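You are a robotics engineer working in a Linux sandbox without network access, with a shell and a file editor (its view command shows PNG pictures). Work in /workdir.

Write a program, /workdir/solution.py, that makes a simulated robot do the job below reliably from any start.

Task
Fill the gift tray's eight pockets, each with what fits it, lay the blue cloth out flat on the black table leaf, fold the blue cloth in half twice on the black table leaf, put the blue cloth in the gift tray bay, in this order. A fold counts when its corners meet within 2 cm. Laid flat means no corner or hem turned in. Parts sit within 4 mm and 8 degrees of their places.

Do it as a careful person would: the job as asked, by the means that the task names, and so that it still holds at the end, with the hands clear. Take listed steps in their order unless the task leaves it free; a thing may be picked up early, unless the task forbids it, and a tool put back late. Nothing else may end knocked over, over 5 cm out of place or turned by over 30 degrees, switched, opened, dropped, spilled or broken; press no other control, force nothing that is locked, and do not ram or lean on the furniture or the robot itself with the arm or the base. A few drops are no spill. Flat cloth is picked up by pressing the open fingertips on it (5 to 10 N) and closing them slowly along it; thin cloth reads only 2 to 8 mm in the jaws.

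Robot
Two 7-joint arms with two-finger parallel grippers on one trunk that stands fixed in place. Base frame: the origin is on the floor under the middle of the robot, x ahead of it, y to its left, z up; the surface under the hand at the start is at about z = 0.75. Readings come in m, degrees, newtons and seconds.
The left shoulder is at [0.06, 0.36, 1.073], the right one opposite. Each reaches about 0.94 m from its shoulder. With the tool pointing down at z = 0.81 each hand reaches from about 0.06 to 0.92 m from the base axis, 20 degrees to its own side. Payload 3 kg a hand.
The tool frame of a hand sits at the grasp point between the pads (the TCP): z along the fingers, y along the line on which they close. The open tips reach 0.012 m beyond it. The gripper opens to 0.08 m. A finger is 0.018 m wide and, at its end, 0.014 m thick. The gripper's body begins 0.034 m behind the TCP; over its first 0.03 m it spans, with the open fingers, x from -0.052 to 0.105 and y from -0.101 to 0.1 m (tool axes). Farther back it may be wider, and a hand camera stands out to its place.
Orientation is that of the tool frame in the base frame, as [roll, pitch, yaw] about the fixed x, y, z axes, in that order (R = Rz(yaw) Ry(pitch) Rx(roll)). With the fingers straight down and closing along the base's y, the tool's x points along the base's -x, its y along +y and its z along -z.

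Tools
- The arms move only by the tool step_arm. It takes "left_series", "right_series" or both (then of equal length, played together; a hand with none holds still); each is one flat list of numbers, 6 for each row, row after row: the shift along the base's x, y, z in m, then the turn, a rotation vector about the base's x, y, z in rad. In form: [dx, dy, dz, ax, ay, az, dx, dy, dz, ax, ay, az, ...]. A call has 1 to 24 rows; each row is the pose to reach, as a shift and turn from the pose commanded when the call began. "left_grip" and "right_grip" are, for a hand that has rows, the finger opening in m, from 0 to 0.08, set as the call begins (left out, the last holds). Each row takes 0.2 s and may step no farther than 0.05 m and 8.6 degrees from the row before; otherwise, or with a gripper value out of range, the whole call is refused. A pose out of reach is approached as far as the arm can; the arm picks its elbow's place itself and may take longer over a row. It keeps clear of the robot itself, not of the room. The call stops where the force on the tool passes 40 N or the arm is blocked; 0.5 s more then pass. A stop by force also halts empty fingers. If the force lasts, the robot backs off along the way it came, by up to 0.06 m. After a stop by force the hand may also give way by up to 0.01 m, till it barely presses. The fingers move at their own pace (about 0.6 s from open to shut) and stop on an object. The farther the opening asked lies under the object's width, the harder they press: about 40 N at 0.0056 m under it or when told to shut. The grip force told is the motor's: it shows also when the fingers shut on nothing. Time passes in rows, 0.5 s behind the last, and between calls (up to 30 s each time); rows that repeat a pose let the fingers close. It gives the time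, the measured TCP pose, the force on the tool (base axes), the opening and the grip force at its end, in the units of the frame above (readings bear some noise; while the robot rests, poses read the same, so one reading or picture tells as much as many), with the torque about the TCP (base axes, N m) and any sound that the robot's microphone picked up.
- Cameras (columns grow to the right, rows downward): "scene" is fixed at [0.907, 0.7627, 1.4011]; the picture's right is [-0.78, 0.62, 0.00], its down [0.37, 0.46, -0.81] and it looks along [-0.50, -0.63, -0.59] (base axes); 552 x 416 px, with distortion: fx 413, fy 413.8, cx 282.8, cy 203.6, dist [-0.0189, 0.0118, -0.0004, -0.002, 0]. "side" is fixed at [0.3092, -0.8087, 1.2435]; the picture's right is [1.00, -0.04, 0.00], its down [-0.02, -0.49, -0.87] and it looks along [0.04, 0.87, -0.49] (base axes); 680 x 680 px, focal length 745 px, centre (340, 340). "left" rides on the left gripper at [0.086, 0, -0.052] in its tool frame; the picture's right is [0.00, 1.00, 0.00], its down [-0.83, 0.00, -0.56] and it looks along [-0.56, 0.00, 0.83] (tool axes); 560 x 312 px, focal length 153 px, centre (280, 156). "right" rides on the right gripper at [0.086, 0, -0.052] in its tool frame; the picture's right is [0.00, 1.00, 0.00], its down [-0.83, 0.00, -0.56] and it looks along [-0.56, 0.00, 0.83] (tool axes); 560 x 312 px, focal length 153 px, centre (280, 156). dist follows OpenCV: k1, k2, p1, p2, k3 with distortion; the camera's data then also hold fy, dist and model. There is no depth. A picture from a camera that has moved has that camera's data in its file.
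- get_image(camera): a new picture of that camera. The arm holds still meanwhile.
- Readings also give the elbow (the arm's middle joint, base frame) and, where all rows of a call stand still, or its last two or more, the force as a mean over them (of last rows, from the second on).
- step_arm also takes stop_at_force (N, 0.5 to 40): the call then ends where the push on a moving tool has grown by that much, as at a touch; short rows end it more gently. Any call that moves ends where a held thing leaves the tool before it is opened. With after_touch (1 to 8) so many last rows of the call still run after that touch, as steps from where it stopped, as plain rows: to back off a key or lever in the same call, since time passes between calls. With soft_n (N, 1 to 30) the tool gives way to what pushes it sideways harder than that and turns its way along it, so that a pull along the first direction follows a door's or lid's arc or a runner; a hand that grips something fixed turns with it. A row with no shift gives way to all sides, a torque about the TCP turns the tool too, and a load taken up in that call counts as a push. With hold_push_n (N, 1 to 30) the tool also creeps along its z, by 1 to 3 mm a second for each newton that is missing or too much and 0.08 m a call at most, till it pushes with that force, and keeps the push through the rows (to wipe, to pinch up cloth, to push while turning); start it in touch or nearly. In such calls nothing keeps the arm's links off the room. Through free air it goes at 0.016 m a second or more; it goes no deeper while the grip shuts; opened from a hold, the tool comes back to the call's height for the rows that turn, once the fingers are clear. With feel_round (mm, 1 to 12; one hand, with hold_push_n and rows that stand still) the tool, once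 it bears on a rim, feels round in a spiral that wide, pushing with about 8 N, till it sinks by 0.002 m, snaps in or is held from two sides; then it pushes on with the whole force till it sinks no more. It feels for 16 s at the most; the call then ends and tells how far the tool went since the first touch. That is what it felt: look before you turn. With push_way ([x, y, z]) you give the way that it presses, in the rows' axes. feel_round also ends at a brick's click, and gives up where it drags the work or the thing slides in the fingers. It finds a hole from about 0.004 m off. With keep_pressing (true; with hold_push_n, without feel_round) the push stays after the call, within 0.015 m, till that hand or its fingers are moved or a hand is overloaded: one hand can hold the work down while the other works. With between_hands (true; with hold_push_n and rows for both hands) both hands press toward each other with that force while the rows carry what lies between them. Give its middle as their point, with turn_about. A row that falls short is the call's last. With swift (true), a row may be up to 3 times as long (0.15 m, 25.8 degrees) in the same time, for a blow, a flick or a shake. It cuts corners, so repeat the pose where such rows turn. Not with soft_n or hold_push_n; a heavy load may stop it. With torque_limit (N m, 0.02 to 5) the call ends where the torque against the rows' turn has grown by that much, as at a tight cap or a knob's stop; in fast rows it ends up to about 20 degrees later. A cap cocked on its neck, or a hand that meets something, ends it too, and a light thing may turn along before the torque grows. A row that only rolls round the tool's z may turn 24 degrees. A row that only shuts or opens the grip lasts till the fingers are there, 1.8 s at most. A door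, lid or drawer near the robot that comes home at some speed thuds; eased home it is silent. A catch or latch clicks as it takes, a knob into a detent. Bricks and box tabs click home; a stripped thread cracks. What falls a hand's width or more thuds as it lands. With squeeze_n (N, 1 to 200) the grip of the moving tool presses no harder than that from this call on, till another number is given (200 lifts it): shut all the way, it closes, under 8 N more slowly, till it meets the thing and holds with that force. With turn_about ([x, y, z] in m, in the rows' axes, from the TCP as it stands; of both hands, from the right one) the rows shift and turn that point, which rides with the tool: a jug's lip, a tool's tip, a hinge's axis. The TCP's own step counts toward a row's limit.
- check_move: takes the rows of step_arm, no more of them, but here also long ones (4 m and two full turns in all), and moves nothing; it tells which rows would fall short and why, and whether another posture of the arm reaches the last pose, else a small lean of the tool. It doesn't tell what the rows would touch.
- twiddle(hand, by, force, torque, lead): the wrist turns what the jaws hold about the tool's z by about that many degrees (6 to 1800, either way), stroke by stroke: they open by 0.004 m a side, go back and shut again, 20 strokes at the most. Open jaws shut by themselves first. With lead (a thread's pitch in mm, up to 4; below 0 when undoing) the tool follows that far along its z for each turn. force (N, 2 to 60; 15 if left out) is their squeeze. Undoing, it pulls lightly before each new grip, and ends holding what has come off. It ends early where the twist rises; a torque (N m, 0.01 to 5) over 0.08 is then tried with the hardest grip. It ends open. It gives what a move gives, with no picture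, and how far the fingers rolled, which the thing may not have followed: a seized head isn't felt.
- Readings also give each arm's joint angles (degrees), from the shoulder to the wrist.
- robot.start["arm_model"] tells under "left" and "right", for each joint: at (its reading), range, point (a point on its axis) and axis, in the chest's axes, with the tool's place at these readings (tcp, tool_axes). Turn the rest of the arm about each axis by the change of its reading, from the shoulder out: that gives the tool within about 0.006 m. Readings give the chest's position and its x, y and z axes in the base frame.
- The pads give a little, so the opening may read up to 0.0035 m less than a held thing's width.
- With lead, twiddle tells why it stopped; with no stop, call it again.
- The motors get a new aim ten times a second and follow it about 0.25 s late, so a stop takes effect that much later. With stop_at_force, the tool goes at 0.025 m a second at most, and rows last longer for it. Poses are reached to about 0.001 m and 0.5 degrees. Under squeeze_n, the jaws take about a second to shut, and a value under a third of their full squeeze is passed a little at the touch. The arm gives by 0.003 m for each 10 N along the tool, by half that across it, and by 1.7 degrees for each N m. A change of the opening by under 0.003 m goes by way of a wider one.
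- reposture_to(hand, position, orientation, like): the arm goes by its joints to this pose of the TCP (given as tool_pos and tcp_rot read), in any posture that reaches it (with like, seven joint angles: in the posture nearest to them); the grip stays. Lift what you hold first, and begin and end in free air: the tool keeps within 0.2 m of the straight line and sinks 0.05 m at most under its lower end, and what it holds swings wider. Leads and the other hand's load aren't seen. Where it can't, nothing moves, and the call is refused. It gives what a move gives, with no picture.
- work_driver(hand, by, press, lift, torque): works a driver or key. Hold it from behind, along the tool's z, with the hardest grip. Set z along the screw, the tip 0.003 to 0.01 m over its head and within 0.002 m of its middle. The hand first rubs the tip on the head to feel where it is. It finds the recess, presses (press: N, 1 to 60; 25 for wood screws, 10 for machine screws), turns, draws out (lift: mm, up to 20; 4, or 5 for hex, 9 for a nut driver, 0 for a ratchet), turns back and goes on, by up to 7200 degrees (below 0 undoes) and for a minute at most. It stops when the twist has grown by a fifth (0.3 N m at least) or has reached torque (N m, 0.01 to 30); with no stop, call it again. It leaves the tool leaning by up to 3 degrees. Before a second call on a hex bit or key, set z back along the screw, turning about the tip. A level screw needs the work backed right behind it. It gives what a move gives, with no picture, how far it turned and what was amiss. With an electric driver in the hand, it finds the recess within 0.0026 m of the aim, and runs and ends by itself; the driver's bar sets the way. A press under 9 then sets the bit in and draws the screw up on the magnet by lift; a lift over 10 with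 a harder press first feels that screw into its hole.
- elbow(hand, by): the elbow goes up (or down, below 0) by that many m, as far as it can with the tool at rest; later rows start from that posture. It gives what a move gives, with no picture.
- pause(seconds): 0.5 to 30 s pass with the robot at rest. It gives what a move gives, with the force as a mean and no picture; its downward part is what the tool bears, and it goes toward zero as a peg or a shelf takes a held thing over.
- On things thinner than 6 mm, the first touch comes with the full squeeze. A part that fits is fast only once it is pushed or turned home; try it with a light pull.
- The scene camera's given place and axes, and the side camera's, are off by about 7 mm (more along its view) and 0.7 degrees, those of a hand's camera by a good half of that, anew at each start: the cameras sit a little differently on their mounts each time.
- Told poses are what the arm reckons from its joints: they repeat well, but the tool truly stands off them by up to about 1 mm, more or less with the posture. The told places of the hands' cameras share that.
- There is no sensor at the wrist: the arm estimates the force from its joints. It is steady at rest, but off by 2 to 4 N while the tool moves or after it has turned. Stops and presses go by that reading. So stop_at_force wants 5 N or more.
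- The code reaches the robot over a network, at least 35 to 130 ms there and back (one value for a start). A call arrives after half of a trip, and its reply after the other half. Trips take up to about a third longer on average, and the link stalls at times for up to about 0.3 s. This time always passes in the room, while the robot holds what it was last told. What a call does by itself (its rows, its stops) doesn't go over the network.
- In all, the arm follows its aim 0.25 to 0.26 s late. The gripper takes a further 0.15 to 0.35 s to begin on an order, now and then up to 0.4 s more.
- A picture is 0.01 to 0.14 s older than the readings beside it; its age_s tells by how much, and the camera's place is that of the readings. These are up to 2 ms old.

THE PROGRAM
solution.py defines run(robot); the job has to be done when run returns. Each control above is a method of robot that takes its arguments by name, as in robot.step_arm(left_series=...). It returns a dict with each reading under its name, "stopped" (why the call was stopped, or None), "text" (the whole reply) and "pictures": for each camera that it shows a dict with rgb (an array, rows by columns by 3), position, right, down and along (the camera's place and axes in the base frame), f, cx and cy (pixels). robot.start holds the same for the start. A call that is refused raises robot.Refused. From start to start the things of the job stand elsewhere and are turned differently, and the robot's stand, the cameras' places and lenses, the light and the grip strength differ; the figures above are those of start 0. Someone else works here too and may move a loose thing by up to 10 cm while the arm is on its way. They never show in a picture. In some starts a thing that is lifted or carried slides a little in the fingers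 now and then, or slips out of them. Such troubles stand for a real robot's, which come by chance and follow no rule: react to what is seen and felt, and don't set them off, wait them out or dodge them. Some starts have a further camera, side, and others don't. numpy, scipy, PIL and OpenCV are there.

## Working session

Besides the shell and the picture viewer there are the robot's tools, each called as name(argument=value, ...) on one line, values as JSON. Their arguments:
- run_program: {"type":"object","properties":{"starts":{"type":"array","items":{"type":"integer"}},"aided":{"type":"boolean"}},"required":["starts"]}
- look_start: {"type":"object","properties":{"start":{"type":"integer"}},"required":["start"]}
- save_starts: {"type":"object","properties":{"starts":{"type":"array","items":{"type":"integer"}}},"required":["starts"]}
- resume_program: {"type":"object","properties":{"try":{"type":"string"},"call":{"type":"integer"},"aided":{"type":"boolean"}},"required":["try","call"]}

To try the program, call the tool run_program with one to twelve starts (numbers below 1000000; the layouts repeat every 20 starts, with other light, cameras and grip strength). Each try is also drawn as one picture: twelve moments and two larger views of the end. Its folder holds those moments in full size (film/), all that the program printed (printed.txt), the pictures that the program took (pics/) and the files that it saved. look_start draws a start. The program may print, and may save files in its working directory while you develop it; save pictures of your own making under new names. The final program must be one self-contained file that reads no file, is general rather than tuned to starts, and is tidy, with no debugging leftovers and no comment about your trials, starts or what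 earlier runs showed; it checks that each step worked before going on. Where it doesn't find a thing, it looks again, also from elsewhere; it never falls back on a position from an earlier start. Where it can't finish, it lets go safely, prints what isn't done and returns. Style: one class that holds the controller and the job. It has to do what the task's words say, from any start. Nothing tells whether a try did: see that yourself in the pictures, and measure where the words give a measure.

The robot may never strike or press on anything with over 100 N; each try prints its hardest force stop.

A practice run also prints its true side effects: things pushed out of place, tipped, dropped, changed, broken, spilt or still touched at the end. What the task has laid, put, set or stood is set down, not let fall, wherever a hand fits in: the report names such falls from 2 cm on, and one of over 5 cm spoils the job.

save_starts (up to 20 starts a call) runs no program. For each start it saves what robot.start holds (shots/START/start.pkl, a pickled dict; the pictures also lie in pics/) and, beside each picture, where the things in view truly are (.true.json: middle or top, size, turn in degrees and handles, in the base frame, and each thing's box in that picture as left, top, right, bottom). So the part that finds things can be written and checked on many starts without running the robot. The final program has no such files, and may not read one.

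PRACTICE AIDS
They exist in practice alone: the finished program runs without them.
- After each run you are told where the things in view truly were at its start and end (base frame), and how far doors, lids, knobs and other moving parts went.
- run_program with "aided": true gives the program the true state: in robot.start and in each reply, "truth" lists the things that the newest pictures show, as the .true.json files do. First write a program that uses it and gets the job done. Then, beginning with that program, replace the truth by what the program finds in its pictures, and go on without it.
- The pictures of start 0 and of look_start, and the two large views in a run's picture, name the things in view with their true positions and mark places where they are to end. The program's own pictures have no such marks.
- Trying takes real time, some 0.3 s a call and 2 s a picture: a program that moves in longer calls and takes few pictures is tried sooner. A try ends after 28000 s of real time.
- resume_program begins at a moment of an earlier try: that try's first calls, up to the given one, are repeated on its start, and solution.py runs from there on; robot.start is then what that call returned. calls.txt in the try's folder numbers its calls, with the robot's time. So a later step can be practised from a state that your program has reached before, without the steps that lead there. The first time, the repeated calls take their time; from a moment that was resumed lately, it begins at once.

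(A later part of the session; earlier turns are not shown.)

run_program(starts=[140,142,143,145,147,148,151,152,153,156,157,159], aided=true)

```text
start 140: the program ran to its end; ended at 814 s after 513 calls; force stops 0; side effects: none; picture: runs/107_start140/film.png
truly, at the start (base frame, m): gift tray middle [0.382, -0.228, 0.758], turned -7.0 degrees; cleaner bottle middle [0.398, 0.32, 0.763], turned -135.0 degrees; mini driver middle [0.54, 0.131, 0.758], turned -135.0 degrees; lens brush middle [0.529, 0.256, 0.759], turned -170.0 degrees; gel pot middle [0.429, 0.208, 0.761], turned -27.0 degrees; pad pot middle [0.492, 0.573, 0.76], turned -49.0 degrees; screw vial middle [0.584, 0.356, 0.763], turned 23.0 degrees; hook box middle [0.517, 0.337, 0.759], turned -8.0 degrees; wax cube middle [0.374, 0.414, 0.761], turned -104.0 degrees; blue cloth middle [0.392, 0.049, 0.765], its own corners [[0.362, 0.155, 0.751], [0.368, 0.041, 0.75], [0.42, -0.065, 0.751], [0.458, 0.119, 0.751]], 35% lying open; black table leaf top [0.418, 0.1, 0.75], turned -90.0 degrees; gift tray bay top [0.389, -0.17, 0.753], turned -7.0 degrees; corner tab middle [0.654, 0.312, 0.805], turned to 0.0 degrees (shut 0.0, open 90.0); lid ear middle [0.662, 0.356, 0.804], turned to 0.0 degrees (shut 0.0, open 90.0); box near end wall middle [0.646, 0.266, 0.806], turned to 3.0 degrees (shut 0.0, open 90.0); lid ear middle [0.661, 0.354, 0.802], turned to 0.0 degrees (shut 0.0, open 90.0)
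truly, at the end (base frame, m): gift tray middle [0.379, -0.229, 0.758], turned -7.0 degrees; cleaner bottle middle [0.335, -0.298, 0.767], turned -7.0 degrees; mini driver middle [0.334, -0.261, 0.762], turned -6.0 degrees; lens brush middle [0.428, -0.272, 0.765], turned -7.0 degrees; gel pot middle [0.436, 0.114, 0.77], turned 19.0 degrees; pad pot middle [0.389, -0.345, 0.764], turned -78.0 degrees; screw vial middle [0.433, -0.356, 0.767], turned -6.0 degrees; hook box middle [0.302, -0.337, 0.763], turned -7.0 degrees; wax cube middle [0.348, -0.342, 0.765], turned -97.0 degrees; blue cloth middle [0.392, 0.049, 0.765], its own corners [[0.362, 0.155, 0.751], [0.368, 0.041, 0.75], [0.42, -0.065, 0.751], [0.458, 0.118, 0.751]], 35% lying open; black table leaf top [0.418, 0.1, 0.75], turned -90.0 degrees; gift tray bay top [0.386, -0.17, 0.753], turned -7.0 degrees; torn plastic bag middle [0.566, 0.634, 0.752], its own corners [[0.521, 0.533, 0.752], [0.613, 0.533, 0.751], [0.613, 0.743, 0.753], [0.521, 0.743, 0.753]], 100% lying open; lid ear middle [0.646, 0.516, 0.814], turned to 90.0 degrees (shut 0.0, open 90.0); corner tab middle [0.643, 0.517, 0.769], turned to 90.0 degrees (shut 0.0, open 90.0); box near end wall middle [0.641, 0.503, 0.766], turned to 90.0 degrees (shut 0.0, open 90.0)
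truly, parts that move: corner tab turns from 0 (shut) to 90 (open) degrees: 0 at the start, 0 to 90 on the way, 90 at the end; lid ear turns from 0 (shut) to 90 (open) degrees: 0 at the start, 0 to 0 on the way, 0 at the end; box near end wall turns from 0 (shut) to 90 (open) degrees: 3 at the start, 0 to 90 on the way, 90 at the end; lid ear turns from 0 (shut) to 90 (open) degrees: 0 at the start, 0 to 0 on the way, 0 at the end; box near end wall turns from 0 (shut) to 90 (open) degrees: 3 at the start, 3 to 3 on the way, 3 at the end; corner tab turns from 0 (shut) to 90 (open) degrees: 0 at the start, 0 to 5 on the way, 5 at the end; box near end wall turns from 0 (shut) to 90 (open) degrees: 0 at the start, 0 to 0 on the way, 0 at the end; left temple arm turns from 85 (shut) to 0 (open) degrees: -0 at the start, -0 to -0 on the way, -0 at the end
Not done: filling the pockets; laying the cloth flat, folding it and putting it in the bay; the last look at the pockets (no pocket holds the gel pot)
7 770 513

start 142: the program ran to its end; ended at 1415 s after 791 calls; force stops 0; side effects: none; picture: runs/107_start142/film.png
truly, at the start (base frame, m): gift tray middle [0.501, -0.394, 0.758], turned -176.0 degrees; cleaner bottle middle [0.571, 0.392, 0.763], turned 175.0 degrees; mini driver middle [0.433, 0.393, 0.758], turned 110.0 degrees; lens brush middle [0.416, 0.202, 0.759], turned 98.0 degrees; gel pot middle [0.563, 0.184, 0.761], turned 15.0 degrees; pad pot middle [0.623, 0.299, 0.76], turned -106.0 degrees; screw vial middle [0.623, 0.068, 0.763], turned 162.0 degrees; hook box middle [0.526, 0.094, 0.759], turned 95.0 degrees; wax cube middle [0.553, 0.3, 0.761], turned 92.0 degrees; blue cloth middle [0.475, -0.06, 0.765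], its own corners [[0.442, 0.041, 0.751], [0.433, -0.061, 0.752], [0.502, -0.201, 0.751], [0.554, -0.002, 0.751]], 36% lying open; black table leaf top [0.518, 0.0, 0.75], turned -90.0 degrees; gift tray bay top [0.504, -0.453, 0.753], turned -176.0 degrees; corner tab middle [0.754, 0.212, 0.805], turned to 0.0 degrees (shut 0.0, open 90.0); box near end wall middle [0.746, 0.166, 0.806], turned to 3.0 degrees (shut 0.0, open 90.0); corner tab middle [0.753, 0.21, 0.803], turned to 0.0 degrees (shut 0.0, open 90.0); box near end wall middle [0.745, 0.164, 0.803], turned to 0.0 degrees (shut 0.0, open 90.0)
truly, at the end (base frame, m): gift tray middle [0.501, -0.393, 0.758], turned -177.0 degrees; cleaner bottle middle [0.532, -0.316, 0.767], turned -176.0 degrees; mini driver middle [0.541, -0.353, 0.762], turned -177.0 degrees; lens brush middle [0.449, -0.359, 0.763], turned -177.0 degrees; gel pot middle [0.436, -0.317, 0.765], turned -86.0 degrees; pad pot middle [0.472, -0.279, 0.764], turned 69.0 degrees; screw vial middle [0.426, -0.279, 0.769], turned -23.0 degrees; hook box middle [0.559, -0.273, 0.763], turned -177.0 degrees; wax cube middle [0.513, -0.277, 0.765], turned 93.0 degrees; blue cloth middle [0.504, -0.455, 0.759], its own corners [[0.448, -0.399, 0.756], [0.449, -0.403, 0.765], [0.437, -0.403, 0.755], [0.445, -0.396, 0.755]], 26% lying open; black table leaf top [0.518, 0.0, 0.75], turned -90.0 degrees; gift tray bay top [0.505, -0.452, 0.753], turned -177.0 degrees; torn plastic bag middle [0.666, 0.534, 0.752], its own corners [[0.621, 0.433, 0.752], [0.713, 0.433, 0.751], [0.713, 0.643, 0.753], [0.621, 0.643, 0.753]], 100% lying open
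truly, parts that move: corner tab turns from 0 (shut) to 90 (open) degrees: 0 at the start, 0 to 5 on the way, 5 at the end; box near end wall turns from 0 (shut) to 90 (open) degrees: 3 at the start, 3 to 3 on the way, 3 at the end; corner tab turns from 0 (shut) to 90 (open) degrees: 0 at the start, 0 to 0 on the way, 0 at the end; box near end wall turns from 0 (shut) to 90 (open) degrees: 0 at the start, 0 to 0 on the way, 0 at the end; lid ear turns from 0 (shut) to 90 (open) degrees: 90 at the start, 90 to 90 on the way, 90 at the end; lid ear turns from 0 (shut) to 90 (open) degrees: 0 at the start, 0 to 0 on the way, 0 at the end; lid ear turns from 0 (shut) to 90 (open) degrees: 0 at the start, 0 to 0 on the way, 0 at the end; corner tab turns from 0 (shut) to 90 (open) degrees: 0 at the start, 0 to 90 on the way, 90 at the end
Done: filling the pockets
Done: laying the cloth flat, folding it and putting it in the bay
Not done: the last look at the pockets (no pocket holds the screw vial)
7 1875 791

start 143: the program ran to its end; ended at 720 s after 428 calls; force stops 0; side effects: none; picture: runs/107_start143/film.png
truly, at the start (base frame, m): gift tray middle [0.48, -0.348, 0.758], turned 6.0 degrees; cleaner bottle middle [0.388, 0.038, 0.763], turned 84.0 degrees; mini driver middle [0.472, 0.251, 0.758], turned -21.0 degrees; lens brush middle [0.527, 0.126, 0.759], turned -108.0 degrees; gel pot middle [0.653, 0.066, 0.761], turned 140.0 degrees; pad pot middle [0.672, 0.167, 0.76], turned -132.0 degrees; screw vial middle [0.548, 0.396, 0.763], turned 73.0 degrees; hook box middle [0.485, 0.341, 0.759], turned -152.0 degrees; wax cube middle [0.6, 0.17, 0.761], turned -30.0 degrees; blue cloth middle [0.566, -0.02, 0.765],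 its own corners [[0.513, 0.067, 0.758], [0.512, -0.048, 0.752], [0.579, -0.131, 0.751], [0.638, 0.052, 0.767]], 36% lying open; black table leaf top [0.518, 0.0, 0.75], turned -90.0 degrees; gift tray bay top [0.473, -0.289, 0.753], turned 6.0 degrees; corner tab middle [0.754, 0.212, 0.805], turned to 0.0 degrees (shut 0.0, open 90.0); lid ear middle [0.762, 0.256, 0.804], turned to 0.0 degrees (shut 0.0, open 90.0); box near end wall middle [0.746, 0.166, 0.806], turned to 3.0 degrees (shut 0.0, open 90.0); box near end wall middle [0.745, 0.164, 0.803], turned to 0.0 degrees (shut 0.0, open 90.0)
truly, at the end (base frame, m): gift tray middle [0.479, -0.345, 0.758], turned 6.0 degrees; cleaner bottle middle [0.451, -0.422, 0.767], turned 6.0 degrees; mini driver middle [0.442, -0.385, 0.762], turned 6.0 degrees; lens brush middle [0.533, -0.377, 0.763], turned 6.0 degrees; gel pot middle [0.547, -0.416, 0.765], turned -140.0 degrees; pad pot middle [0.513, -0.456, 0.764], turned -135.0 degrees; screw vial middle [0.557, -0.458, 0.767], turned 26.0 degrees; hook box middle [0.426, -0.466, 0.763], turned -174.0 degrees; wax cube middle [0.472, -0.462, 0.765], turned -83.0 degrees; blue cloth middle [0.47, -0.288, 0.759], its own corners [[0.408, -0.229, 0.756], [0.41, -0.236, 0.759], [0.402, -0.243, 0.758], [0.413, -0.23, 0.755]], 25% lying open; black table leaf top [0.518, 0.0, 0.75], turned -90.0 degrees; gift tray bay top [0.473, -0.286, 0.753], turned 6.0 degrees; torn plastic bag middle [0.666, 0.534, 0.752], its own corners [[0.621, 0.433, 0.752], [0.713, 0.433, 0.751], [0.713, 0.643, 0.753], [0.621, 0.643, 0.753]], 100% lying open
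truly, parts that move: corner tab turns from 0 (shut) to 90 (open) degrees: 0 at the start, 0 to 90 on the way, 0 at the end; lid ear turns from 0 (shut) to 90 (open) degrees: 0 at the start, 0 to 90 on the way, 90 at the end; box near end wall turns from 0 (shut) to 90 (open) degrees: 3 at the start, 3 to 3 on the way, 3 at the end; box near end wall turns from 0 (shut) to 90 (open) degrees: 0 at the start, 0 to 0 on the way, 0 at the end; lid ear turns from 0 (shut) to 90 (open) degrees: 90 at the start, 90 to 90 on the way, 90 at the end; lid ear turns from 0 (shut) to 90 (open) degrees: 0 at the start, 0 to 0 on the way, 0 at the end; box near end wall turns from 0 (shut) to 90 (open) degrees: 3 at the start, 0 to 90 on the way, 0 at the end; left temple arm turns from 85 (shut) to 0 (open) degrees: -0 at the start, -0 to -0 on the way, -0 at the end
Done: filling the pockets
Done: laying the cloth flat, folding it and putting it in the bay
Done: the last look at the pockets
8 852 428

start 145: the program ran to its end; ended at 834 s after 457 calls; force stops 0; side effects: none; picture: runs/107_start145/film.png
truly, at the start (base frame, m): gift tray middle [0.426, -0.285, 0.758], turned 166.0 degrees; cleaner bottle middle [0.419, 0.17, 0.763], turned -120.0 degrees; mini driver middle [0.55, 0.384, 0.758], turned 95.0 degrees; lens brush middle [0.613, 0.249, 0.759], turned 14.0 degrees; gel pot middle [0.432, 0.323, 0.761], turned 164.0 degrees; pad pot middle [0.347, 0.289, 0.76], turned 175.0 degrees; screw vial middle [0.607, 0.091, 0.763], turned -82.0 degrees; hook box middle [0.513, 0.243, 0.759], turned 151.0 degrees; wax cube middle [0.566, 0.029, 0.761], turned 156.0 degrees; blue cloth middle [0.46, 0.022, 0.764], its own corners [[0.436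, 0.116, 0.751], [0.443, 0.012, 0.75], [0.505, -0.105, 0.751], [0.529, 0.103, 0.751]], 39% lying open; black table leaf top [0.468, 0.05, 0.75], turned -90.0 degrees; gift tray bay top [0.411, -0.342, 0.753], turned 166.0 degrees; lid ear middle [0.712, 0.307, 0.804], turned to 0.0 degrees (shut 0.0, open 90.0); corner tab middle [0.704, 0.262, 0.805], turned to 0.0 degrees (shut 0.0, open 90.0); box near end wall middle [0.696, 0.216, 0.806], turned to 3.0 degrees (shut 0.0, open 90.0); box near end wall middle [0.695, 0.214, 0.803], turned to 0.0 degrees (shut 0.0, open 90.0)
truly, at the end (base frame, m): gift tray middle [0.424, -0.29, 0.758], turned 165.0 degrees; cleaner bottle middle [0.479, -0.228, 0.767], turned 165.0 degrees; mini driver middle [0.474, -0.266, 0.762], turned 166.0 degrees; lens brush middle [0.384, -0.242, 0.763], turned 165.0 degrees; gel pot middle [0.385, -0.199, 0.765], turned 30.0 degrees; pad pot middle [0.43, -0.174, 0.764], turned -36.0 degrees; screw vial middle [0.39, -0.157, 0.767], turned 84.0 degrees; hook box middle [0.516, -0.195, 0.763], turned -15.0 degrees; wax cube middle [0.471, -0.183, 0.765], turned -15.0 degrees; blue cloth middle [0.399, -0.354, 0.758], its own corners [[0.356, -0.281, 0.757], [0.356, -0.286, 0.76], [0.35, -0.286, 0.756], [0.355, -0.285, 0.756]], 25% lying open; black table leaf top [0.468, 0.05, 0.75], turned -90.0 degrees; gift tray bay top [0.409, -0.347, 0.753], turned 165.0 degrees; torn plastic bag middle [0.615, 0.584, 0.752], its own corners [[0.571, 0.483, 0.752], [0.663, 0.483, 0.751], [0.663, 0.693, 0.753], [0.571, 0.693, 0.753]], 100% lying open; lid ear middle [0.696, 0.466, 0.814], turned to 90.0 degrees (shut 0.0, open 90.0); box near end wall middle [0.691, 0.454, 0.766], turned to 90.0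 degrees (shut 0.0, open 90.0)
truly, parts that move: lid ear turns from 0 (shut) to 90 (open) degrees: 0 at the start, 0 to 90 on the way, 90 at the end; corner tab turns from 0 (shut) to 90 (open) degrees: 0 at the start, 0 to 90 on the way, 0 at the end; box near end wall turns from 0 (shut) to 90 (open) degrees: 3 at the start, 3 to 3 on the way, 3 at the end; box near end wall turns from 0 (shut) to 90 (open) degrees: 0 at the start, 0 to 0 on the way, 0 at the end; corner tab turns from 0 (shut) to 90 (open) degrees: 0 at the start, 0 to 5 on the way, 5 at the end; box near end wall turns from 0 (shut) to 90 (open) degrees: 3 at the start, 0 to 90 on the way, 90 at the end; left temple arm turns from 85 (shut) to 0 (open) degrees: -0 at the start, -0 to -0 on the way, -0 at the end; right temple arm turns from 88 (shut) to 0 (open) degrees: 0 at the start, 0 to 0 on the way, 0 at the end
Done: filling the pockets
Done: laying the cloth flat, folding it and putting it in the bay
Done: the last look at the pockets
8 1098 457

start 147: the program ran to its end; ended at 1186 s after 600 calls; force stops 0; side effects: none; picture: runs/107_start147/film.png
truly, at the start (base frame, m): gift tray middle [0.396, -0.46, 0.758], turned 0.0 degrees; cleaner bottle middle [0.279, 0.31, 0.763], turned -82.0 degrees; mini driver middle [0.49, 0.146, 0.758], turned -140.0 degrees; lens brush middle [0.364, 0.406, 0.759], turned 168.0 degrees; gel pot middle [0.357, 0.099, 0.761], turned 161.0 degrees; pad pot middle [0.53, 0.032, 0.76], turned 158.0 degrees; screw vial middle [0.484, 0.35, 0.763], turned -56.0 degrees; hook box middle [0.388, 0.319, 0.759], turned 113.0 degrees; wax cube middle [0.525, -0.125, 0.761], turned 102.0 degrees; blue cloth middle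 [0.386, -0.037, 0.766], its own corners [[0.347, 0.053, 0.751], [0.342, -0.053, 0.752], [0.362, -0.149, 0.751], [0.442, 0.002, 0.751]], 33% lying open; black table leaf top [0.418, -0.05, 0.75], turned -90.0 degrees; gift tray bay top [0.396, -0.401, 0.753], turned 0.0 degrees; corner tab middle [0.654, 0.162, 0.805], turned to 0.0 degrees (shut 0.0, open 90.0); corner tab middle [0.653, 0.16, 0.803], turned to 0.0 degrees (shut 0.0, open 90.0); lid ear middle [0.662, 0.207, 0.804], turned to 0.0 degrees (shut 0.0, open 90.0); box near end wall middle [0.646, 0.116, 0.806], turned to 3.0 degrees (shut 0.0, open 90.0)
truly, at the end (base frame, m): gift tray middle [0.396, -0.46, 0.758], turned 0.0 degrees; cleaner bottle middle [0.359, -0.535, 0.767], turned 0.0 degrees; mini driver middle [0.355, -0.497, 0.762], turned 0.0 degrees; lens brush middle [0.447, -0.496, 0.763], turned 0.0 degrees; gel pot middle [0.458, -0.54, 0.765], turned -139.0 degrees; pad pot middle [0.419, -0.575, 0.764], turned 143.0 degrees; screw vial middle [0.463, -0.581, 0.767], turned -71.0 degrees; hook box middle [0.331, -0.577, 0.763], turned 0.0 degrees; wax cube middle [0.378, -0.576, 0.765], turned 90.0 degrees; blue cloth middle [0.434, 0.032, 0.752], its own corners [[0.309, -0.088, 0.751], [0.536, -0.089, 0.758], [0.564, 0.154, 0.751], [0.32, 0.144, 0.751]], 90% lying open; black table leaf top [0.418, -0.05, 0.75], turned -90.0 degrees; gift tray bay top [0.396, -0.401, 0.753], turned 0.0 degrees; torn plastic bag middle [0.565, 0.484, 0.752], its own corners [[0.521, 0.383, 0.752], [0.613, 0.383, 0.751], [0.613, 0.593, 0.753], [0.521, 0.593, 0.753]], 100% lying open; lid ear middle [0.646, 0.366, 0.814], turned to 90.0 degrees (shut 0.0, open 90.0); corner tab middle [0.643, 0.367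, 0.769], turned to 90.0 degrees (shut 0.0, open 90.0); black mailer bag middle [0.706, -0.653, 0.767], its own corners [[0.56, -0.562, 0.767], [0.543, -0.706, 0.767], [0.86, -0.744, 0.767], [0.878, -0.6, 0.768]], 100% lying open
truly, parts that move: corner tab turns from 0 (shut) to 90 (open) degrees: 0 at the start, 0 to 5 on the way, 5 at the end; corner tab turns from 0 (shut) to 90 (open) degrees: 0 at the start, 0 to 0 on the way, 0 at the end; lid ear turns from 0 (shut) to 90 (open) degrees: 0 at the start, 0 to 90 on the way, 90 at the end; box near end wall turns from 0 (shut) to 90 (open) degrees: 3 at the start, 0 to 90 on the way, 0 at the end; lid ear turns from 0 (shut) to 90 (open) degrees: 90 at the start, 90 to 90 on the way, 90 at the end; tuck flap turns from 0 (shut) to 105 (open) degrees: 90 at the start, 90 to 90 on the way, 90 at the end; lid ear turns from 0 (shut) to 90 (open) degrees: 0 at the start, 0 to 0 on the way, 0 at the end; lid ear turns from 0 (shut) to 90 (open) degrees: 0 at the start, 0 to 0 on the way, 0 at the end
Done: filling the pockets
Not done: laying the cloth flat, folding it and putting it in the bay; the last look at the pockets (time)
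8 1477 600

start 148: the program ran to its end; ended at 1140 s after 592 calls; force stops 0; side effects: none; picture: runs/107_start148/film.png
truly, at the start (base frame, m): gift tray middle [0.495, -0.509, 0.758], turned -173.0 degrees; cleaner bottle middle [0.447, 0.441, 0.763], turned 103.0 degrees; mini driver middle [0.594, 0.075, 0.758], turned -168.0 degrees; lens brush middle [0.667, 0.197, 0.759], turned -154.0 degrees; gel pot middle [0.559, 0.206, 0.761], turned -43.0 degrees; pad pot middle [0.474, 0.174, 0.76], turned 143.0 degrees; screw vial middle [0.588, 0.267, 0.763], turned -54.0 degrees; hook box middle [0.482, 0.097, 0.759], turned -51.0 degrees; wax cube middle [0.616, 0.015, 0.761], turned 106.0 degrees; blue cloth middle [0.494, -0.054, 0.766], its own corners [[0.422, 0.04, 0.77], [0.461, -0.063, 0.752], [0.477, -0.172, 0.751], [0.587, 0.004, 0.751]], 37% lying open; black table leaf top [0.518, -0.05, 0.75], turned -90.0 degrees; gift tray bay top [0.503, -0.568, 0.753], turned -173.0 degrees; box near end wall middle [0.746, 0.116, 0.806], turned to 3.0 degrees (shut 0.0, open 90.0); box near end wall middle [0.745, 0.114, 0.803], turned to 0.0 degrees (shut 0.0, open 90.0); corner tab middle [0.754, 0.162, 0.805], turned to 0.0 degrees (shut 0.0, open 90.0); corner tab middle [0.753, 0.16, 0.803], turned to 0.0 degrees (shut 0.0, open 90.0)
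truly, at the end (base frame, m): gift tray middle [0.497, -0.506, 0.758], turned -172.0 degrees; cleaner bottle middle [0.523, -0.427, 0.767], turned -172.0 degrees; mini driver middle [0.534, -0.464, 0.762], turned -172.0 degrees; lens brush middle [0.441, -0.476, 0.763], turned -172.0 degrees; gel pot middle [0.424, -0.436, 0.765], turned -140.0 degrees; pad pot middle [0.457, -0.395, 0.764], turned 136.0 degrees; screw vial middle [0.413, -0.395, 0.767], turned 126.0 degrees; hook box middle [0.545, -0.382, 0.763], turned 7.0 degrees; wax cube middle [0.498, -0.389, 0.765], turned 98.0 degrees; blue cloth middle [0.487, -0.001, 0.754], its own corners [[0.382, -0.116, 0.751], [0.573, -0.131, 0.753], [0.582, 0.113, 0.751], [0.384, 0.126, 0.751]], 78% lying open; black table leaf top [0.518, -0.05, 0.75], turned -90.0 degrees; gift tray bay top [0.504, -0.565, 0.753], turned -172.0 degrees; torn plastic bag middle [0.665, 0.484, 0.752], its own corners [[0.621, 0.383, 0.752], [0.713, 0.383, 0.751], [0.713, 0.593, 0.753], [0.621, 0.593, 0.753]], 100% lying open
truly, parts that move: box near end wall turns from 0 (shut) to 90 (open) degrees: 3 at the start, 3 to 3 on the way, 3 at the end; box near end wall turns from 0 (shut) to 90 (open) degrees: 0 at the start, 0 to 0 on the way, 0 at the end; corner tab turns from 0 (shut) to 90 (open) degrees: 0 at the start, 0 to 5 on the way, 5 at the end; corner tab turns from 0 (shut) to 90 (open) degrees: 0 at the start, 0 to 0 on the way, 0 at the end; lid ear turns from 0 (shut) to 90 (open) degrees: 90 at the start, 90 to 90 on the way, 90 at the end; lid ear turns from 0 (shut) to 90 (open) degrees: 0 at the start, 0 to 0 on the way, 0 at the end; lid ear turns from 0 (shut) to 90 (open) degrees: 0 at the start, 0 to 0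 on the way, 0 at the end; tuck flap turns from 0 (shut) to 105 (open) degrees: 90 at the start, 90 to 90 on the way, 90 at the end
Done: filling the pockets
Not done: laying the cloth flat, folding it and putting it in the bay; the last look at the pockets (time)
8 1474 592

start 151: the program ran to its end; ended at 1020 s after 529 calls; force stops 0; side effects: none; picture: runs/107_start151/film.png
truly, at the start (base frame, m): gift tray middle [0.606, -0.419, 0.758], turned -2.0 degrees; cleaner bottle middle [0.555, 0.26, 0.763], turned -167.0 degrees; mini driver middle [0.72, 0.048, 0.758], turned -176.0 degrees; lens brush middle [0.665, 0.146, 0.759], turned 83.0 degrees; gel pot middle [0.687, 0.375, 0.761], turned -127.0 degrees; pad pot middle [0.784, 0.169, 0.76], turned -86.0 degrees; screw vial middle [0.501, 0.151, 0.763], turned -45.0 degrees; hook box middle [0.533, 0.076, 0.759], turned -179.0 degrees; wax cube middle [0.677, -0.021, 0.761], turned 78.0 degrees; blue cloth middle [0.574, -0.156, 0.763], its own corners [[0.546, -0.065, 0.751], [0.563, -0.169, 0.75], [0.555, -0.266, 0.751], [0.652, -0.079, 0.751]], 35% lying open; black table leaf top [0.618, -0.1, 0.75], turned -90.0 degrees; gift tray bay top [0.608, -0.36, 0.753], turned -2.0 degrees; lid ear middle [0.862, 0.157, 0.804], turned to 0.0 degrees (shut 0.0, open 90.0); lid ear middle [0.861, 0.154, 0.802], turned to 0.0 degrees (shut 0.0, open 90.0); corner tab middle [0.854, 0.112, 0.805], turned to 0.0 degrees (shut 0.0, open 90.0); corner tab middle [0.853, 0.11, 0.803], turned to 0.0 degrees (shut 0.0, open 90.0)
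truly, at the end (base frame, m): gift tray middle [0.604, -0.423, 0.758], turned -1.0 degrees; cleaner bottle middle [0.566, -0.496, 0.767], turned -1.0 degrees; mini driver middle [0.562, -0.459, 0.762], turned -1.0 degrees; lens brush middle [0.655, -0.461, 0.763], turned -1.0 degrees; gel pot middle [0.666, -0.503, 0.765], turned -55.0 degrees; pad pot middle [0.627, -0.538, 0.764], turned -103.0 degrees; screw vial middle [0.671, -0.545, 0.767], turned -61.0 degrees; hook box middle [0.538, -0.538, 0.763], turned 179.0 degrees; wax cube middle [0.584, -0.538, 0.765], turned 89.0 degrees; blue cloth middle [0.602, -0.368, 0.758], its own corners [[0.547, -0.31, 0.755], [0.547, -0.305, 0.756], [0.542, -0.309, 0.757], [0.542, -0.317, 0.755]], 25% lying open; black table leaf top [0.618, -0.1, 0.75], turned -90.0 degrees; gift tray bay top [0.605, -0.364, 0.753], turned -1.0 degrees
truly, parts that move: lid ear turns from 0 (shut) to 90 (open) degrees: 0 at the start, 0 to 0 on the way, 0 at the end; lid ear turns from 0 (shut) to 90 (open) degrees: 0 at the start, 0 to 0 on the way, 0 at the end; corner tab turns from 0 (shut) to 90 (open) degrees: 0 at the start, 0 to 5 on the way, 5 at the end; corner tab turns from 0 (shut) to 90 (open) degrees: 0 at the start, 0 to 0 on the way, 0 at the end; lid ear turns from 0 (shut) to 90 (open) degrees: 90 at the start, 90 to 90 on the way, 90 at the end; left temple arm turns from 85 (shut) to 0 (open) degrees: -0 at the start, -0 to -0 on the way, -0 at the end; box near end wall turns from 0 (shut) to 90 (open) degrees: 3 at the start, 3 to 3 on the way, 3 at the end; box near end wall turns from 0 (shut) to 90 (open) degrees: 0 at the start, 0 to 0 on the way, 0 at the end
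Done: filling the pockets
Done: laying the cloth flat, folding it and putting it in the bay
Done: the last look at the pockets
8 1434 528

start 152: the program ran to its end; ended at 1332 s after 696 calls; force stops 0; side effects: none; picture: runs/107_start152/film.png
truly, at the start (base frame, m): gift tray middle [0.501, -0.36, 0.758], turned 4.0 degrees; cleaner bottle middle [0.574, 0.398, 0.763], turned -68.0 degrees; mini driver middle [0.422, 0.249, 0.758], turned 171.0 degrees; lens brush middle [0.559, 0.121, 0.759], turned 51.0 degrees; gel pot middle [0.525, 0.209, 0.761], turned -134.0 degrees; pad pot middle [0.589, 0.215, 0.76], turned 103.0 degrees; screw vial middle [0.674, 0.18, 0.763], turned -15.0 degrees; hook box middle [0.663, 0.254, 0.759], turned 111.0 degrees; wax cube middle [0.402, 0.418, 0.761], turned 31.0 degrees; blue cloth middle [0.502, -0.055, 0.764], its own corners [[0.474, 0.041, 0.751], [0.483, -0.073, 0.752], [0.484, -0.156, 0.751], [0.592, 0.008, 0.751]], 34% lying open; black table leaf top [0.518, 0.0, 0.75], turned -90.0 degrees; gift tray bay top [0.497, -0.301, 0.753], turned 4.0 degrees; left temple arm middle [0.75, -0.159, 0.779], turned to -0.0 degrees (shut 85.0, open 0.0); right temple arm middle [0.848, -0.248, 0.78], turned to 0.0 degrees (shut 88.0, open 0.0); clear plastic bag middle [0.811, -0.387, 0.753], its own corners [[0.705, -0.352, 0.755], [0.714, -0.443, 0.751], [0.923, -0.422, 0.751], [0.914, -0.331, 0.755]], 100% lying open; lid ear middle [0.762, 0.256, 0.804], turned to 0.0 degrees (shut 0.0, open 90.0)
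truly, at the end (base frame, m): gift tray middle [0.501, -0.362, 0.758], turned 4.0 degrees; cleaner bottle middle [0.47, -0.44, 0.767], turned 4.0 degrees; mini driver middle [0.462, -0.403, 0.762], turned 4.0 degrees; lens brush middle [0.556, -0.396, 0.763], turned 4.0 degrees; gel pot middle [0.568, -0.437, 0.765], turned -55.0 degrees; pad pot middle [0.534, -0.475, 0.764], turned 96.0 degrees; screw vial middle [0.578, -0.479, 0.767], turned -22.0 degrees; hook box middle [0.446, -0.483, 0.763], turned 3.0 degrees; wax cube middle [0.492, -0.48, 0.765], turned -86.0 degrees; blue cloth middle [0.491, 0.052, 0.752], its own corners [[0.366, 0.097, 0.752], [0.532, -0.076, 0.753], [0.537, -0.076, 0.751], [0.366, 0.097, 0.751]], 51% lying open; black table leaf top [0.518, 0.0, 0.75], turned -90.0 degrees; gift tray bay top [0.497, -0.303, 0.753], turned 4.0 degrees; torn plastic bag middle [0.666, 0.534, 0.752], its own corners [[0.621, 0.433, 0.752], [0.713, 0.433, 0.751], [0.713, 0.643, 0.753], [0.621, 0.643, 0.753]], 100% lying open
truly, parts that move: left temple arm turns from 85 (shut) to 0 (open) degrees: -0 at the start, -0 to -0 on the way, -0 at the end; right temple arm turns from 88 (shut) to 0 (open) degrees: 0 at the start, 0 to 0 on the way, 0 at the end; lid ear turns from 0 (shut) to 90 (open) degrees: 0 at the start, 0 to 90 on the way, 90 at the end; lid ear turns from 0 (shut) to 90 (open) degrees: 90 at the start, 90 to 90 on the way, 90 at the end; lid ear turns from 0 (shut) to 90 (open) degrees: 0 at the start, 0 to 0 on the way, 0 at the end; corner tab turns from 0 (shut) to 90 (open) degrees: 0 at the start, 0 to 90 on the way, 90 at the end; box near end wall turns from 0 (shut) to 90 (open) degrees: 3 at the start, 0 to 90 on the way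, 0 at the end; corner tab turns from 0 (shut) to 90 (open) degrees: 5 at the start, 0 to 5 on the way, 5 at the end
Done: filling the pockets
Not done: laying the cloth flat, folding it and putting it in the bay; the last look at the pockets (time)
8 1739 696

start 153: the program ran to its end; ended at 715 s after 417 calls; force stops 1, the hardest at 40 N; side effects: none; picture: runs/107_start153/film.png
truly, at the start (base frame, m): gift tray middle [0.389, -0.384, 0.758], turned 1.0 degrees; cleaner bottle middle [0.463, 0.269, 0.763], turned 117.0 degrees; mini driver middle [0.296, 0.027, 0.758], turned -112.0 degrees; lens brush middle [0.401, 0.373, 0.759], turned 124.0 degrees; gel pot middle [0.299, -0.118, 0.761], turned 81.0 degrees; pad pot middle [0.316, 0.337, 0.76], turned -139.0 degrees; screw vial middle [0.495, 0.407, 0.763], turned -118.0 degrees; hook box middle [0.543, 0.061, 0.759], turned -176.0 degrees; wax cube middle [0.585, 0.358, 0.761], turned -19.0 degrees; blue cloth middle [0.467, -0.064, 0.764], its own corners [[0.42, 0.026, 0.758], [0.46, -0.061, 0.752], [0.563, -0.162, 0.751], [0.494, 0.028, 0.755]], 36% lying open; black table leaf top [0.418, 0.0, 0.75], turned -90.0 degrees; gift tray bay top [0.388, -0.325, 0.753], turned 1.0 degrees; corner tab middle [0.654, 0.212, 0.805], turned to 0.0 degrees (shut 0.0, open 90.0); lid ear middle [0.662, 0.256, 0.804], turned to 0.0 degrees (shut 0.0, open 90.0); lid ear middle [0.661, 0.254, 0.802], turned to 0.0 degrees (shut 0.0, open 90.0); box near end wall middle [0.646, 0.166, 0.806], turned to 3.0 degrees (shut 0.0, open 90.0)
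truly, at the end (base frame, m): gift tray middle [0.389, -0.386, 0.758], turned 2.0 degrees; cleaner bottle middle [0.356, -0.461, 0.767], turned 2.0 degrees; mini driver middle [0.349, -0.424, 0.762], turned -178.0 degrees; lens brush middle [0.441, -0.421, 0.763], turned 2.0 degrees; gel pot middle [0.455, -0.463, 0.765], turned 158.0 degrees; pad pot middle [0.415, -0.5, 0.764], turned -150.0 degrees; screw vial middle [0.46, -0.504, 0.767], turned -131.0 degrees; hook box middle [0.328, -0.504, 0.763], turned -178.0 degrees; wax cube middle [0.375, -0.502, 0.765], turned 2.0 degrees; blue cloth middle [0.386, -0.329, 0.758], its own corners [[0.33, -0.266, 0.756], [0.33, -0.269, 0.759], [0.325, -0.275, 0.756], [0.332, -0.269, 0.755]], 25% lying open; black table leaf top [0.418, 0.0, 0.75], turned -90.0 degrees; gift tray bay top [0.387, -0.327, 0.753], turned 2.0 degrees; torn plastic bag middle [0.566, 0.534, 0.752], its own corners [[0.521, 0.433, 0.752], [0.613, 0.433, 0.751], [0.613, 0.643, 0.753], [0.521, 0.643, 0.753]], 100% lying open; lid ear middle [0.648, 0.415, 0.81], turned to 89.4 degrees (shut 0.0, open 90.0); corner tab middle [0.646, 0.42, 0.769], turned to 89.7 degrees (shut 0.0, open 90.0); box near end wall middle [0.644, 0.405, 0.766], turned to 90.0 degrees (shut 0.0, open 90.0)
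truly, parts that move: corner tab turns from 0 (shut) to 90 (open) degrees: 0 at the start, 0 to 90 on the way, 89.7 at the end; lid ear turns from 0 (shut) to 90 (open) degrees: 0 at the start, 0 to 0 on the way, 0 at the end; lid ear turns from 0 (shut) to 90 (open) degrees: 0 at the start, 0 to 0 on the way, 0 at the end; box near end wall turns from 0 (shut) to 90 (open) degrees: 3 at the start, 0 to 90 on the way, 90 at the end; lid ear turns from 0 (shut) to 90 (open) degrees: 90 at the start, 90 to 90 on the way, 90 at the end; tuck flap turns from 0 (shut) to 105 (open) degrees: 90 at the start, 90 to 94.3 on the way, 94.3 at the end; lid ear turns from 0 (shut) to 90 (open) degrees: 0 at the start, 0 to 90 on the way, 89.4 at the end; left temple arm turns from 85 (shut) to 0 (open) degrees: -0 at the start, -0 to -0 on the way, -0 at the end
Done: filling the pockets
Done: laying the cloth flat, folding it and putting it in the bay
Done: the last look at the pockets
8 1011 417

start 156: the program ran to its end; ended at 975 s after 512 calls; force stops 0; side effects: none; picture: runs/107_start156/film.png
truly, at the start (base frame, m): gift tray middle [0.533, -0.347, 0.758], turned 0.0 degrees; cleaner bottle middle [0.527, 0.167, 0.763], turned -20.0 degrees; mini driver middle [0.621, 0.388, 0.758], turned -156.0 degrees; lens brush middle [0.693, 0.203, 0.759], turned -55.0 degrees; gel pot middle [0.53, 0.307, 0.761], turned 72.0 degrees; pad pot middle [0.529, 0.412, 0.76], turned 124.0 degrees; screw vial middle [0.435, 0.028, 0.763], turned -79.0 degrees; hook box middle [0.74, 0.343, 0.759], turned -81.0 degrees; wax cube middle [0.701, 0.042, 0.761], turned -30.0 degrees; blue cloth middle [0.553, 0.01, 0.764], its own corners [[0.517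, 0.102, 0.751], [0.538, -0.002, 0.751], [0.542, -0.092, 0.755], [0.629, 0.082, 0.751]], 33% lying open; black table leaf top [0.568, 0.05, 0.75], turned -90.0 degrees; gift tray bay top [0.533, -0.288, 0.753], turned 0.0 degrees; box near end wall middle [0.796, 0.216, 0.806], turned to 3.0 degrees (shut 0.0, open 90.0); corner tab middle [0.791, 0.169, 0.807], turned to 5.0 degrees (shut 0.0, open 90.0); box near end wall middle [0.795, 0.214, 0.803], turned to 0.0 degrees (shut 0.0, open 90.0); corner tab middle [0.791, 0.167, 0.804], turned to 0.0 degrees (shut 0.0, open 90.0)
truly, at the end (base frame, m): gift tray middle [0.533, -0.346, 0.758], turned 0.0 degrees; cleaner bottle middle [0.496, -0.421, 0.767], turned 0.0 degrees; mini driver middle [0.49, -0.383, 0.762], turned 0.0 degrees; lens brush middle [0.583, -0.383, 0.763], turned 0.0 degrees; gel pot middle [0.595, -0.426, 0.765], turned 147.0 degrees; pad pot middle [0.556, -0.461, 0.764], turned 109.0 degrees; screw vial middle [0.599, -0.466, 0.767], turned -94.0 degrees; hook box middle [0.469, -0.462, 0.763], turned -180.0 degrees; wax cube middle [0.515, -0.462, 0.765], turned -180.0 degrees; blue cloth middle [0.532, -0.29, 0.758], its own corners [[0.478, -0.226, 0.759], [0.478, -0.234, 0.763], [0.472, -0.233, 0.759], [0.479, -0.226, 0.757]], 26% lying open; black table leaf top [0.568, 0.05, 0.75], turned -90.0 degrees; gift tray bay top [0.533, -0.287, 0.753], turned 0.0 degrees; torn plastic bag middle [0.715, 0.584, 0.752], its own corners [[0.671, 0.483, 0.752], [0.763, 0.483, 0.751], [0.763, 0.693, 0.753], [0.671, 0.693, 0.753]], 100% lying open
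truly, parts that move: box near end wall turns from 0 (shut) to 90 (open) degrees: 3 at the start, 3 to 3 on the way, 3 at the end; corner tab turns from 0 (shut) to 90 (open) degrees: 5 at the start, 0 to 5 on the way, 5 at the end; box near end wall turns from 0 (shut) to 90 (open) degrees: 0 at the start, 0 to 0 on the way, 0 at the end; corner tab turns from 0 (shut) to 90 (open) degrees: 0 at the start, 0 to 0 on the way, 0 at the end; corner tab turns from 0 (shut) to 90 (open) degrees: 0 at the start, 0 to 90 on the way, 0 at the end; lid ear turns from 0 (shut) to 90 (open) degrees: 0 at the start, 0 to 90 on the way, 0 at the end; box near end wall turns from 0 (shut) to 90 (open) degrees: 3 at the start, 0 to 90 on the way, 3 at the end; lid ear turns from 0 (shut) to 90 (open) degrees: 0 at the start, 0 to 0 on the way, 0 at the end
Done: filling the pockets
Done: laying the cloth flat, folding it and putting it in the bay
Done: the last look at the pockets
8 1401 512

start 157: the program ran to its end; ended at 945 s after 525 calls; force stops 0; side effects: none; picture: runs/107_start157/film.png
truly, at the start (base frame, m): gift tray middle [0.315, -0.347, 0.758], turned -2.0 degrees; cleaner bottle middle [0.384, 0.43, 0.763], turned -15.0 degrees; mini driver middle [0.413, 0.093, 0.758], turned -10.0 degrees; lens brush middle [0.331, 0.247, 0.759], turned -148.0 degrees; gel pot middle [0.296, 0.145, 0.761], turned 88.0 degrees; pad pot middle [0.376, 0.339, 0.76], turned 3.0 degrees; screw vial middle [0.505, 0.357, 0.763], turned -138.0 degrees; hook box middle [0.488, 0.153, 0.759], turned -53.0 degrees; wax cube middle [0.428, 0.215, 0.761], turned -14.0 degrees; blue cloth middle [0.299, -0.014, 0.766], its own corners [[0.261, 0.079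, 0.751], [0.285, -0.024, 0.75], [0.318, -0.125, 0.751], [0.365, 0.06, 0.752]], 35% lying open; black table leaf top [0.368, 0.0, 0.75], turned -90.0 degrees; gift tray bay top [0.317, -0.288, 0.753], turned -2.0 degrees; box near end wall middle [0.596, 0.166, 0.806], turned to 3.0 degrees (shut 0.0, open 90.0); corner tab middle [0.591, 0.119, 0.807], turned to 5.0 degrees (shut 0.0, open 90.0); box near end wall middle [0.595, 0.164, 0.803], turned to 0.0 degrees (shut 0.0, open 90.0); corner tab middle [0.591, 0.117, 0.804], turned to 0.0 degrees (shut 0.0, open 90.0)
truly, at the end (base frame, m): gift tray middle [0.315, -0.347, 0.758], turned -3.0 degrees; cleaner bottle middle [0.275, -0.42, 0.767], turned -3.0 degrees; mini driver middle [0.272, -0.381, 0.762], turned 177.0 degrees; lens brush middle [0.365, -0.385, 0.763], turned -3.0 degrees; gel pot middle [0.374, -0.429, 0.765], turned 166.0 degrees; pad pot middle [0.333, -0.463, 0.764], turned 139.0 degrees; screw vial middle [0.376, -0.47, 0.767], turned -157.0 degrees; hook box middle [0.246, -0.46, 0.763], turned 177.0 degrees; wax cube middle [0.291, -0.461, 0.765], turned -3.0 degrees; blue cloth middle [0.41, -0.009, 0.753], its own corners [[0.413, -0.073, 0.751], [0.501, 0.124, 0.755], [0.274, 0.07, 0.751], [0.344, -0.163, 0.755]], 77% lying open; black table leaf top [0.368, 0.0, 0.75], turned -90.0 degrees; gift tray bay top [0.317, -0.288, 0.753], turned -3.0 degrees; torn plastic bag middle [0.516, 0.534, 0.752], its own corners [[0.471, 0.433, 0.752], [0.563, 0.433, 0.751], [0.563, 0.643, 0.753], [0.471, 0.643, 0.753]], 100% lying open; lid ear middle [0.596, 0.416, 0.814], turned to 90.0 degrees (shut 0.0, open 90.0); corner tab middle [0.593, 0.417, 0.769], turned to 90.0 degrees (shut 0.0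, open 90.0); box near end wall middle [0.591, 0.403, 0.766], turned to 90.0 degrees (shut 0.0, open 90.0)
truly, parts that move: box near end wall turns from 0 (shut) to 90 (open) degrees: 3 at the start, 3 to 3 on the way, 3 at the end; corner tab turns from 0 (shut) to 90 (open) degrees: 5 at the start, 0 to 5 on the way, 5 at the end; box near end wall turns from 0 (shut) to 90 (open) degrees: 0 at the start, 0 to 0 on the way, 0 at the end; corner tab turns from 0 (shut) to 90 (open) degrees: 0 at the start, 0 to 0 on the way, 0 at the end; tuck flap turns from 0 (shut) to 105 (open) degrees: 90 at the start, 90 to 90 on the way, 90 at the end; lid ear turns from 0 (shut) to 90 (open) degrees: 0 at the start, 0 to 0 on the way, 0 at the end; lid ear turns from 0 (shut) to 90 (open) degrees: 0 at the start, 0 to 0 on the way, 0 at the end; lid ear turns from 0 (shut) to 90 (open) degrees: 90 at the start, 90 to 90 on the way, 90 at the end
Done: filling the pockets
Not done: laying the cloth flat, folding it and putting it in the bay; the last look at the pockets (time)
8 1467 525

start 159: the program ran to its end; ended at 812 s after 466 calls; force stops 0; side effects: none; picture: runs/107_start159/film.png
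truly, at the start (base frame, m): gift tray middle [0.58, -0.332, 0.758], turned 87.0 degrees; cleaner bottle middle [0.672, 0.016, 0.763], turned -86.0 degrees; mini driver middle [0.463, 0.165, 0.758], turned -165.0 degrees; lens brush middle [0.599, 0.19, 0.759], turned 42.0 degrees; gel pot middle [0.464, 0.07, 0.761], turned -25.0 degrees; pad pot middle [0.678, 0.185, 0.76], turned 44.0 degrees; screw vial middle [0.734, 0.078, 0.763], turned 171.0 degrees; hook box middle [0.607, 0.063, 0.759], turned -133.0 degrees; wax cube middle [0.573, 0.333, 0.761], turned 32.0 degrees; blue cloth middle [0.56, -0.078, 0.764], its own corners [[0.536, 0.015, 0.751], [0.543, -0.088, 0.75], [0.607, -0.204, 0.751], [0.629, 0.003, 0.751]], 39% lying open; black table leaf top [0.568, -0.05, 0.75], turned -90.0 degrees; gift tray bay top [0.521, -0.329, 0.753], turned 87.0 degrees; lid ear middle [0.812, 0.206, 0.804], turned to 0.0 degrees (shut 0.0, open 90.0); corner tab middle [0.804, 0.162, 0.805], turned to 0.0 degrees (shut 0.0, open 90.0); lid ear middle [0.796, 0.366, 0.814], turned to 90.0 degrees (shut 0.0, open 90.0); box near end wall middle [0.796, 0.116, 0.806], turned to 3.0 degrees (shut 0.0, open 90.0)
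truly, at the end (base frame, m): gift tray middle [0.581, -0.333, 0.758], turned 87.0 degrees; cleaner bottle middle [0.655, -0.373, 0.767], turned 87.0 degrees; mini driver middle [0.616, -0.377, 0.762], turned 88.0 degrees; lens brush middle [0.621, -0.285, 0.763], turned 88.0 degrees; gel pot middle [0.665, -0.276, 0.765], turned 137.0 degrees; pad pot middle [0.699, -0.316, 0.764], turned -22.0 degrees; screw vial middle [0.706, -0.273, 0.767], turned 150.0 degrees; hook box middle [0.693, -0.404, 0.763], turned -93.0 degrees; wax cube middle [0.697, -0.358, 0.765], turned -3.0 degrees; blue cloth middle [0.517, -0.334, 0.758], its own corners [[0.46, -0.27, 0.755], [0.459, -0.277, 0.759], [0.457, -0.279, 0.755], [0.466, -0.273, 0.755]], 25% lying open; black table leaf top [0.568, -0.05, 0.75], turned -90.0 degrees; gift tray bay top [0.523, -0.33, 0.753], turned 87.0 degrees; torn plastic bag middle [0.716, 0.484, 0.752], its own corners [[0.671, 0.383, 0.752], [0.763, 0.383, 0.751], [0.763, 0.593, 0.753], [0.671, 0.593, 0.753]], 100% lying open
truly, parts that move: lid ear turns from 0 (shut) to 90 (open) degrees: 0 at the start, 0 to 0 on the way, 0 at the end; corner tab turns from 0 (shut) to 90 (open) degrees: 0 at the start, 0 to 90 on the way, 0 at the end; lid ear turns from 0 (shut) to 90 (open) degrees: 90 at the start, 90 to 90 on the way, 90 at the end; box near end wall turns from 0 (shut) to 90 (open) degrees: 3 at the start, 0 to 90 on the way, 0 at the end; tuck flap turns from 0 (shut) to 105 (open) degrees: 90 at the start, 90 to 90 on the way, 90 at the end; left temple arm turns from 85 (shut) to 0 (open) degrees: -0 at the start, -0 to -0 on the way, -0 at the end; right temple arm turns from 88 (shut) to 0 (open) degrees: 0 at the start,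 0 to 0 on the way, 0 at the end; corner tab turns from 0 (shut) to 90 (open) degrees: 5 at the start, 0 to 5 on the way, 5 at the end
Done: filling the pockets
Done: laying the cloth flat, folding it and putting it in the bay
Done: the last look at the pockets
8 1156 466
```

```bash
cd /workdir && python3 fs.py 107 | cut -c1-420 | head -60
```

```text
== 107_start140  
== 107_start142 81@316 ?[149,241] z51 [102,156,206,120] [249,135] | 
  D.73D.72D.72D.67DFFFFF[341,345] | 96@523 s [-59,-61,-62,-61] t [121,121,-124,-123] | r97 | gaps [35, 31] | pin98 [-108,-109,111,111] | hang[38,39,38,35] | lan100 [-107,-109,-101,-109] | vA | 102@554 S[129,132] z15 s [-1,-3,7,-3] t [1,1,-5,4] MAX 14 | 103@562 S[128,130] z14 s [1,2,-7,4] t [1,3,-5,1] MAX 14 | apex 27 | bay 104 @577 [2 3] y2 [128 134] a154 in100 MAX 16 
== 107_start143 80@285 ?[179,201] z55 [115,107,203,130] [209,171] | 
  D.84q.86iFFF[348,344] | 87@371 s [-58,-57,-62,-60] t [123,119,-125,-122] | r88 | gaps [32, 24] | pin89 [-112,-109,111,111] | hang[31,39,40,34] | lan91 [-112,-106,-96,-110] | vA | 93@402 S[130,133] z17 s [-6,0,10,-4] t [0,0,-4,5] MAX 17 | 94@410 S[130,132] z17 s [2,-1,-9,6] t [6,1,-8,2] MAX 18 | apex 30 | bay 95 @425 [-3 -3] y1 [131 131] a155 in100 MAX 17 
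== 107_start145 76@305 ?[155,231] z47 [104,132,209,94] [232,125] | 
  D.89q.92iFFFFF[347,346] | 84@399 s [-59,-60,-60,-57] t [125,124,-122,-122] | r85 | gaps [27, 30] | pin86 [-113,-111,111,110] | hang[32,38,39,36] | lan88 [-112,-109,-99,-107] | vA | 90@430 S[130,131] z13 s [-5,-2,8,0] t [0,0,-4,4] MAX 14 | 91@438 S[130,131] z13 s [4,1,-9,3] t [4,2,-3,-3] MAX 15 | apex 29 | bay 92 @453 [8 7] y2 [129 129] a153 in100 MAX 8 
== 107_start147 93@344 ?[131,220] z52 [106,98,171,108] [203,114] D.63D.88q.89iF[342,333]bF[342,334].88.88i.91q.9i.93b.93.88q.89q.9i.92b.93.93q.93i.93b.93.9
== 107_start148 107@356 ?[173,230] z54 [112,110,208,170] [220,143] D.57D(p@409).86q.86q.87i.87q.88i.89q.92iF[346,338]bF[345,338].91.91i.94b.88.88q.9i.92q.93i.78
== 107_start151 81@290 ?[153,193] z47 [105,97,211,107] [201,127] | 
  D.8q.86i.86q.89i.94b.9.84q.89i.89DFFFFF[349,345] | 98@473 s [-57,-57,-62,-62] t [-122,124,125,-120] | r99 | gaps [22, 25] | pin100 [111,-112,-111,111] | hang[35,34,40,40] | lan102 [-105,-110,-109,-95] | vA | 104@503 S[128,130] z18 s [0,-6,-4,9] t [4,2,-4,-2] MAX 15 | 105@510 S[128,129] z18 s [3,4,-1,-6] t [-2,5,5,-8] MAX 16 | apex 25 | bay 106 @525 [-4 -2] y1 [126 127] a152 in100 MAX 13 
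== 107_start152 92@316 ?[161,205] z52 [114,83,196,123] [197,136] | 
  D.39D.66D.89q.9q.9i.95b.95.9q.9i.92b.92.9q.91q.91i.93b.92.88DFFFFF[347,344] | 119@620 s [-61,-62,-56,-59] t [121,-122,-125,119] | r120 | 121@644 s [-60,-62,-57,-59] t [121,-120,-123,120] | r122 | 123@668 s [-60,-62,-58,-59] t [121,-120,-123,121] | r124 | 125@692 s [-59,-62,-58,-59] t [120,-120,-123,120] | 126@694 s [-60,-61,-58,-60] t [120,-120,-124,120] 
== 107_start153 81@283 ?[150,226] z45 [96,144,202,74] [236,95] | 
  D.87q.91iFF[349,347] | 87@358 s [-62,-64,-62,-60] t [125,123,-123,-123] | r88 | gaps [22, 26] | pin89 [-112,-111,111,111] | hang[35,41,41,38] | lan91 [-111,-110,-98,-107] | vA | 93@389 S[130,131] z15 s [-5,-4,9,-1] t [0,1,-4,4] MAX 15 | 94@399 S[130,130] z15 s [2,2,-8,3] t [4,3,-6,-1] MAX 14 | apex 26 | bay 95 @414 [-3 -3] y-3 [128 129] a154 in100 MAX 10 
== 107_start156 89@311 ?[157,192] z47 [106,90,195,114] [196,124] | 
  D.34D.57D.92q.91q.92iFF[345,348] | 100@455 s [-58,-63,-59,-62] t [123,120,-126,-125] | r101 | gaps [23, 27] | pin102 [-112,-109,111,111] | hang[35,44,40,36] | lan104 [-111,-108,-95,-109] | vB | 106@486 S[129,134] z18 s [-6,2,8,-5] t [2,-1,-4,4] MAX 16 | 107@494 S[129,134] z16 s [4,-3,-8,6] t [4,-1,-6,3] MAX 17 | apex 27 | bay 108 @509 [-1 -4] y0 [129 131] a152 in100 MAX 10 
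== 107_start157 81@299 ?[161,213] z55 [106,106,191,106] [212,116] D(p@321)(c@338)(c@341).42D.74D(c@409).55D(p@444)(p@457)(c@472)(c@475).44D.77
== 107_start159 81@300 ?[158,231] z46 [103,132,208,94] [230,125] | 
  D.88q.91iFFF[347,347] | 88@383 s [-58,-61,-62,-59] t [125,122,-120,-122] | r89 | 90@407 s [-61,-61,-61,-60] t [126,121,-118,-122] | r91 | gaps [25, 19] | pin92 [-112,-109,110,111] | hang[30,36,41,32] | lan94 [-112,-108,-93,-109] | vA | 96@438 S[130,131] z19 s [-7,-2,13,-3] t [1,0,-5,5] MAX 21 | 97@446 S[130,132] z18 s [4,1,-10,6] t [6,2,-8,1] MAX 20 | apex 25 | bay 98 @461 [-4 5] y3 [125 131] a155 in100 MAX 11 
```

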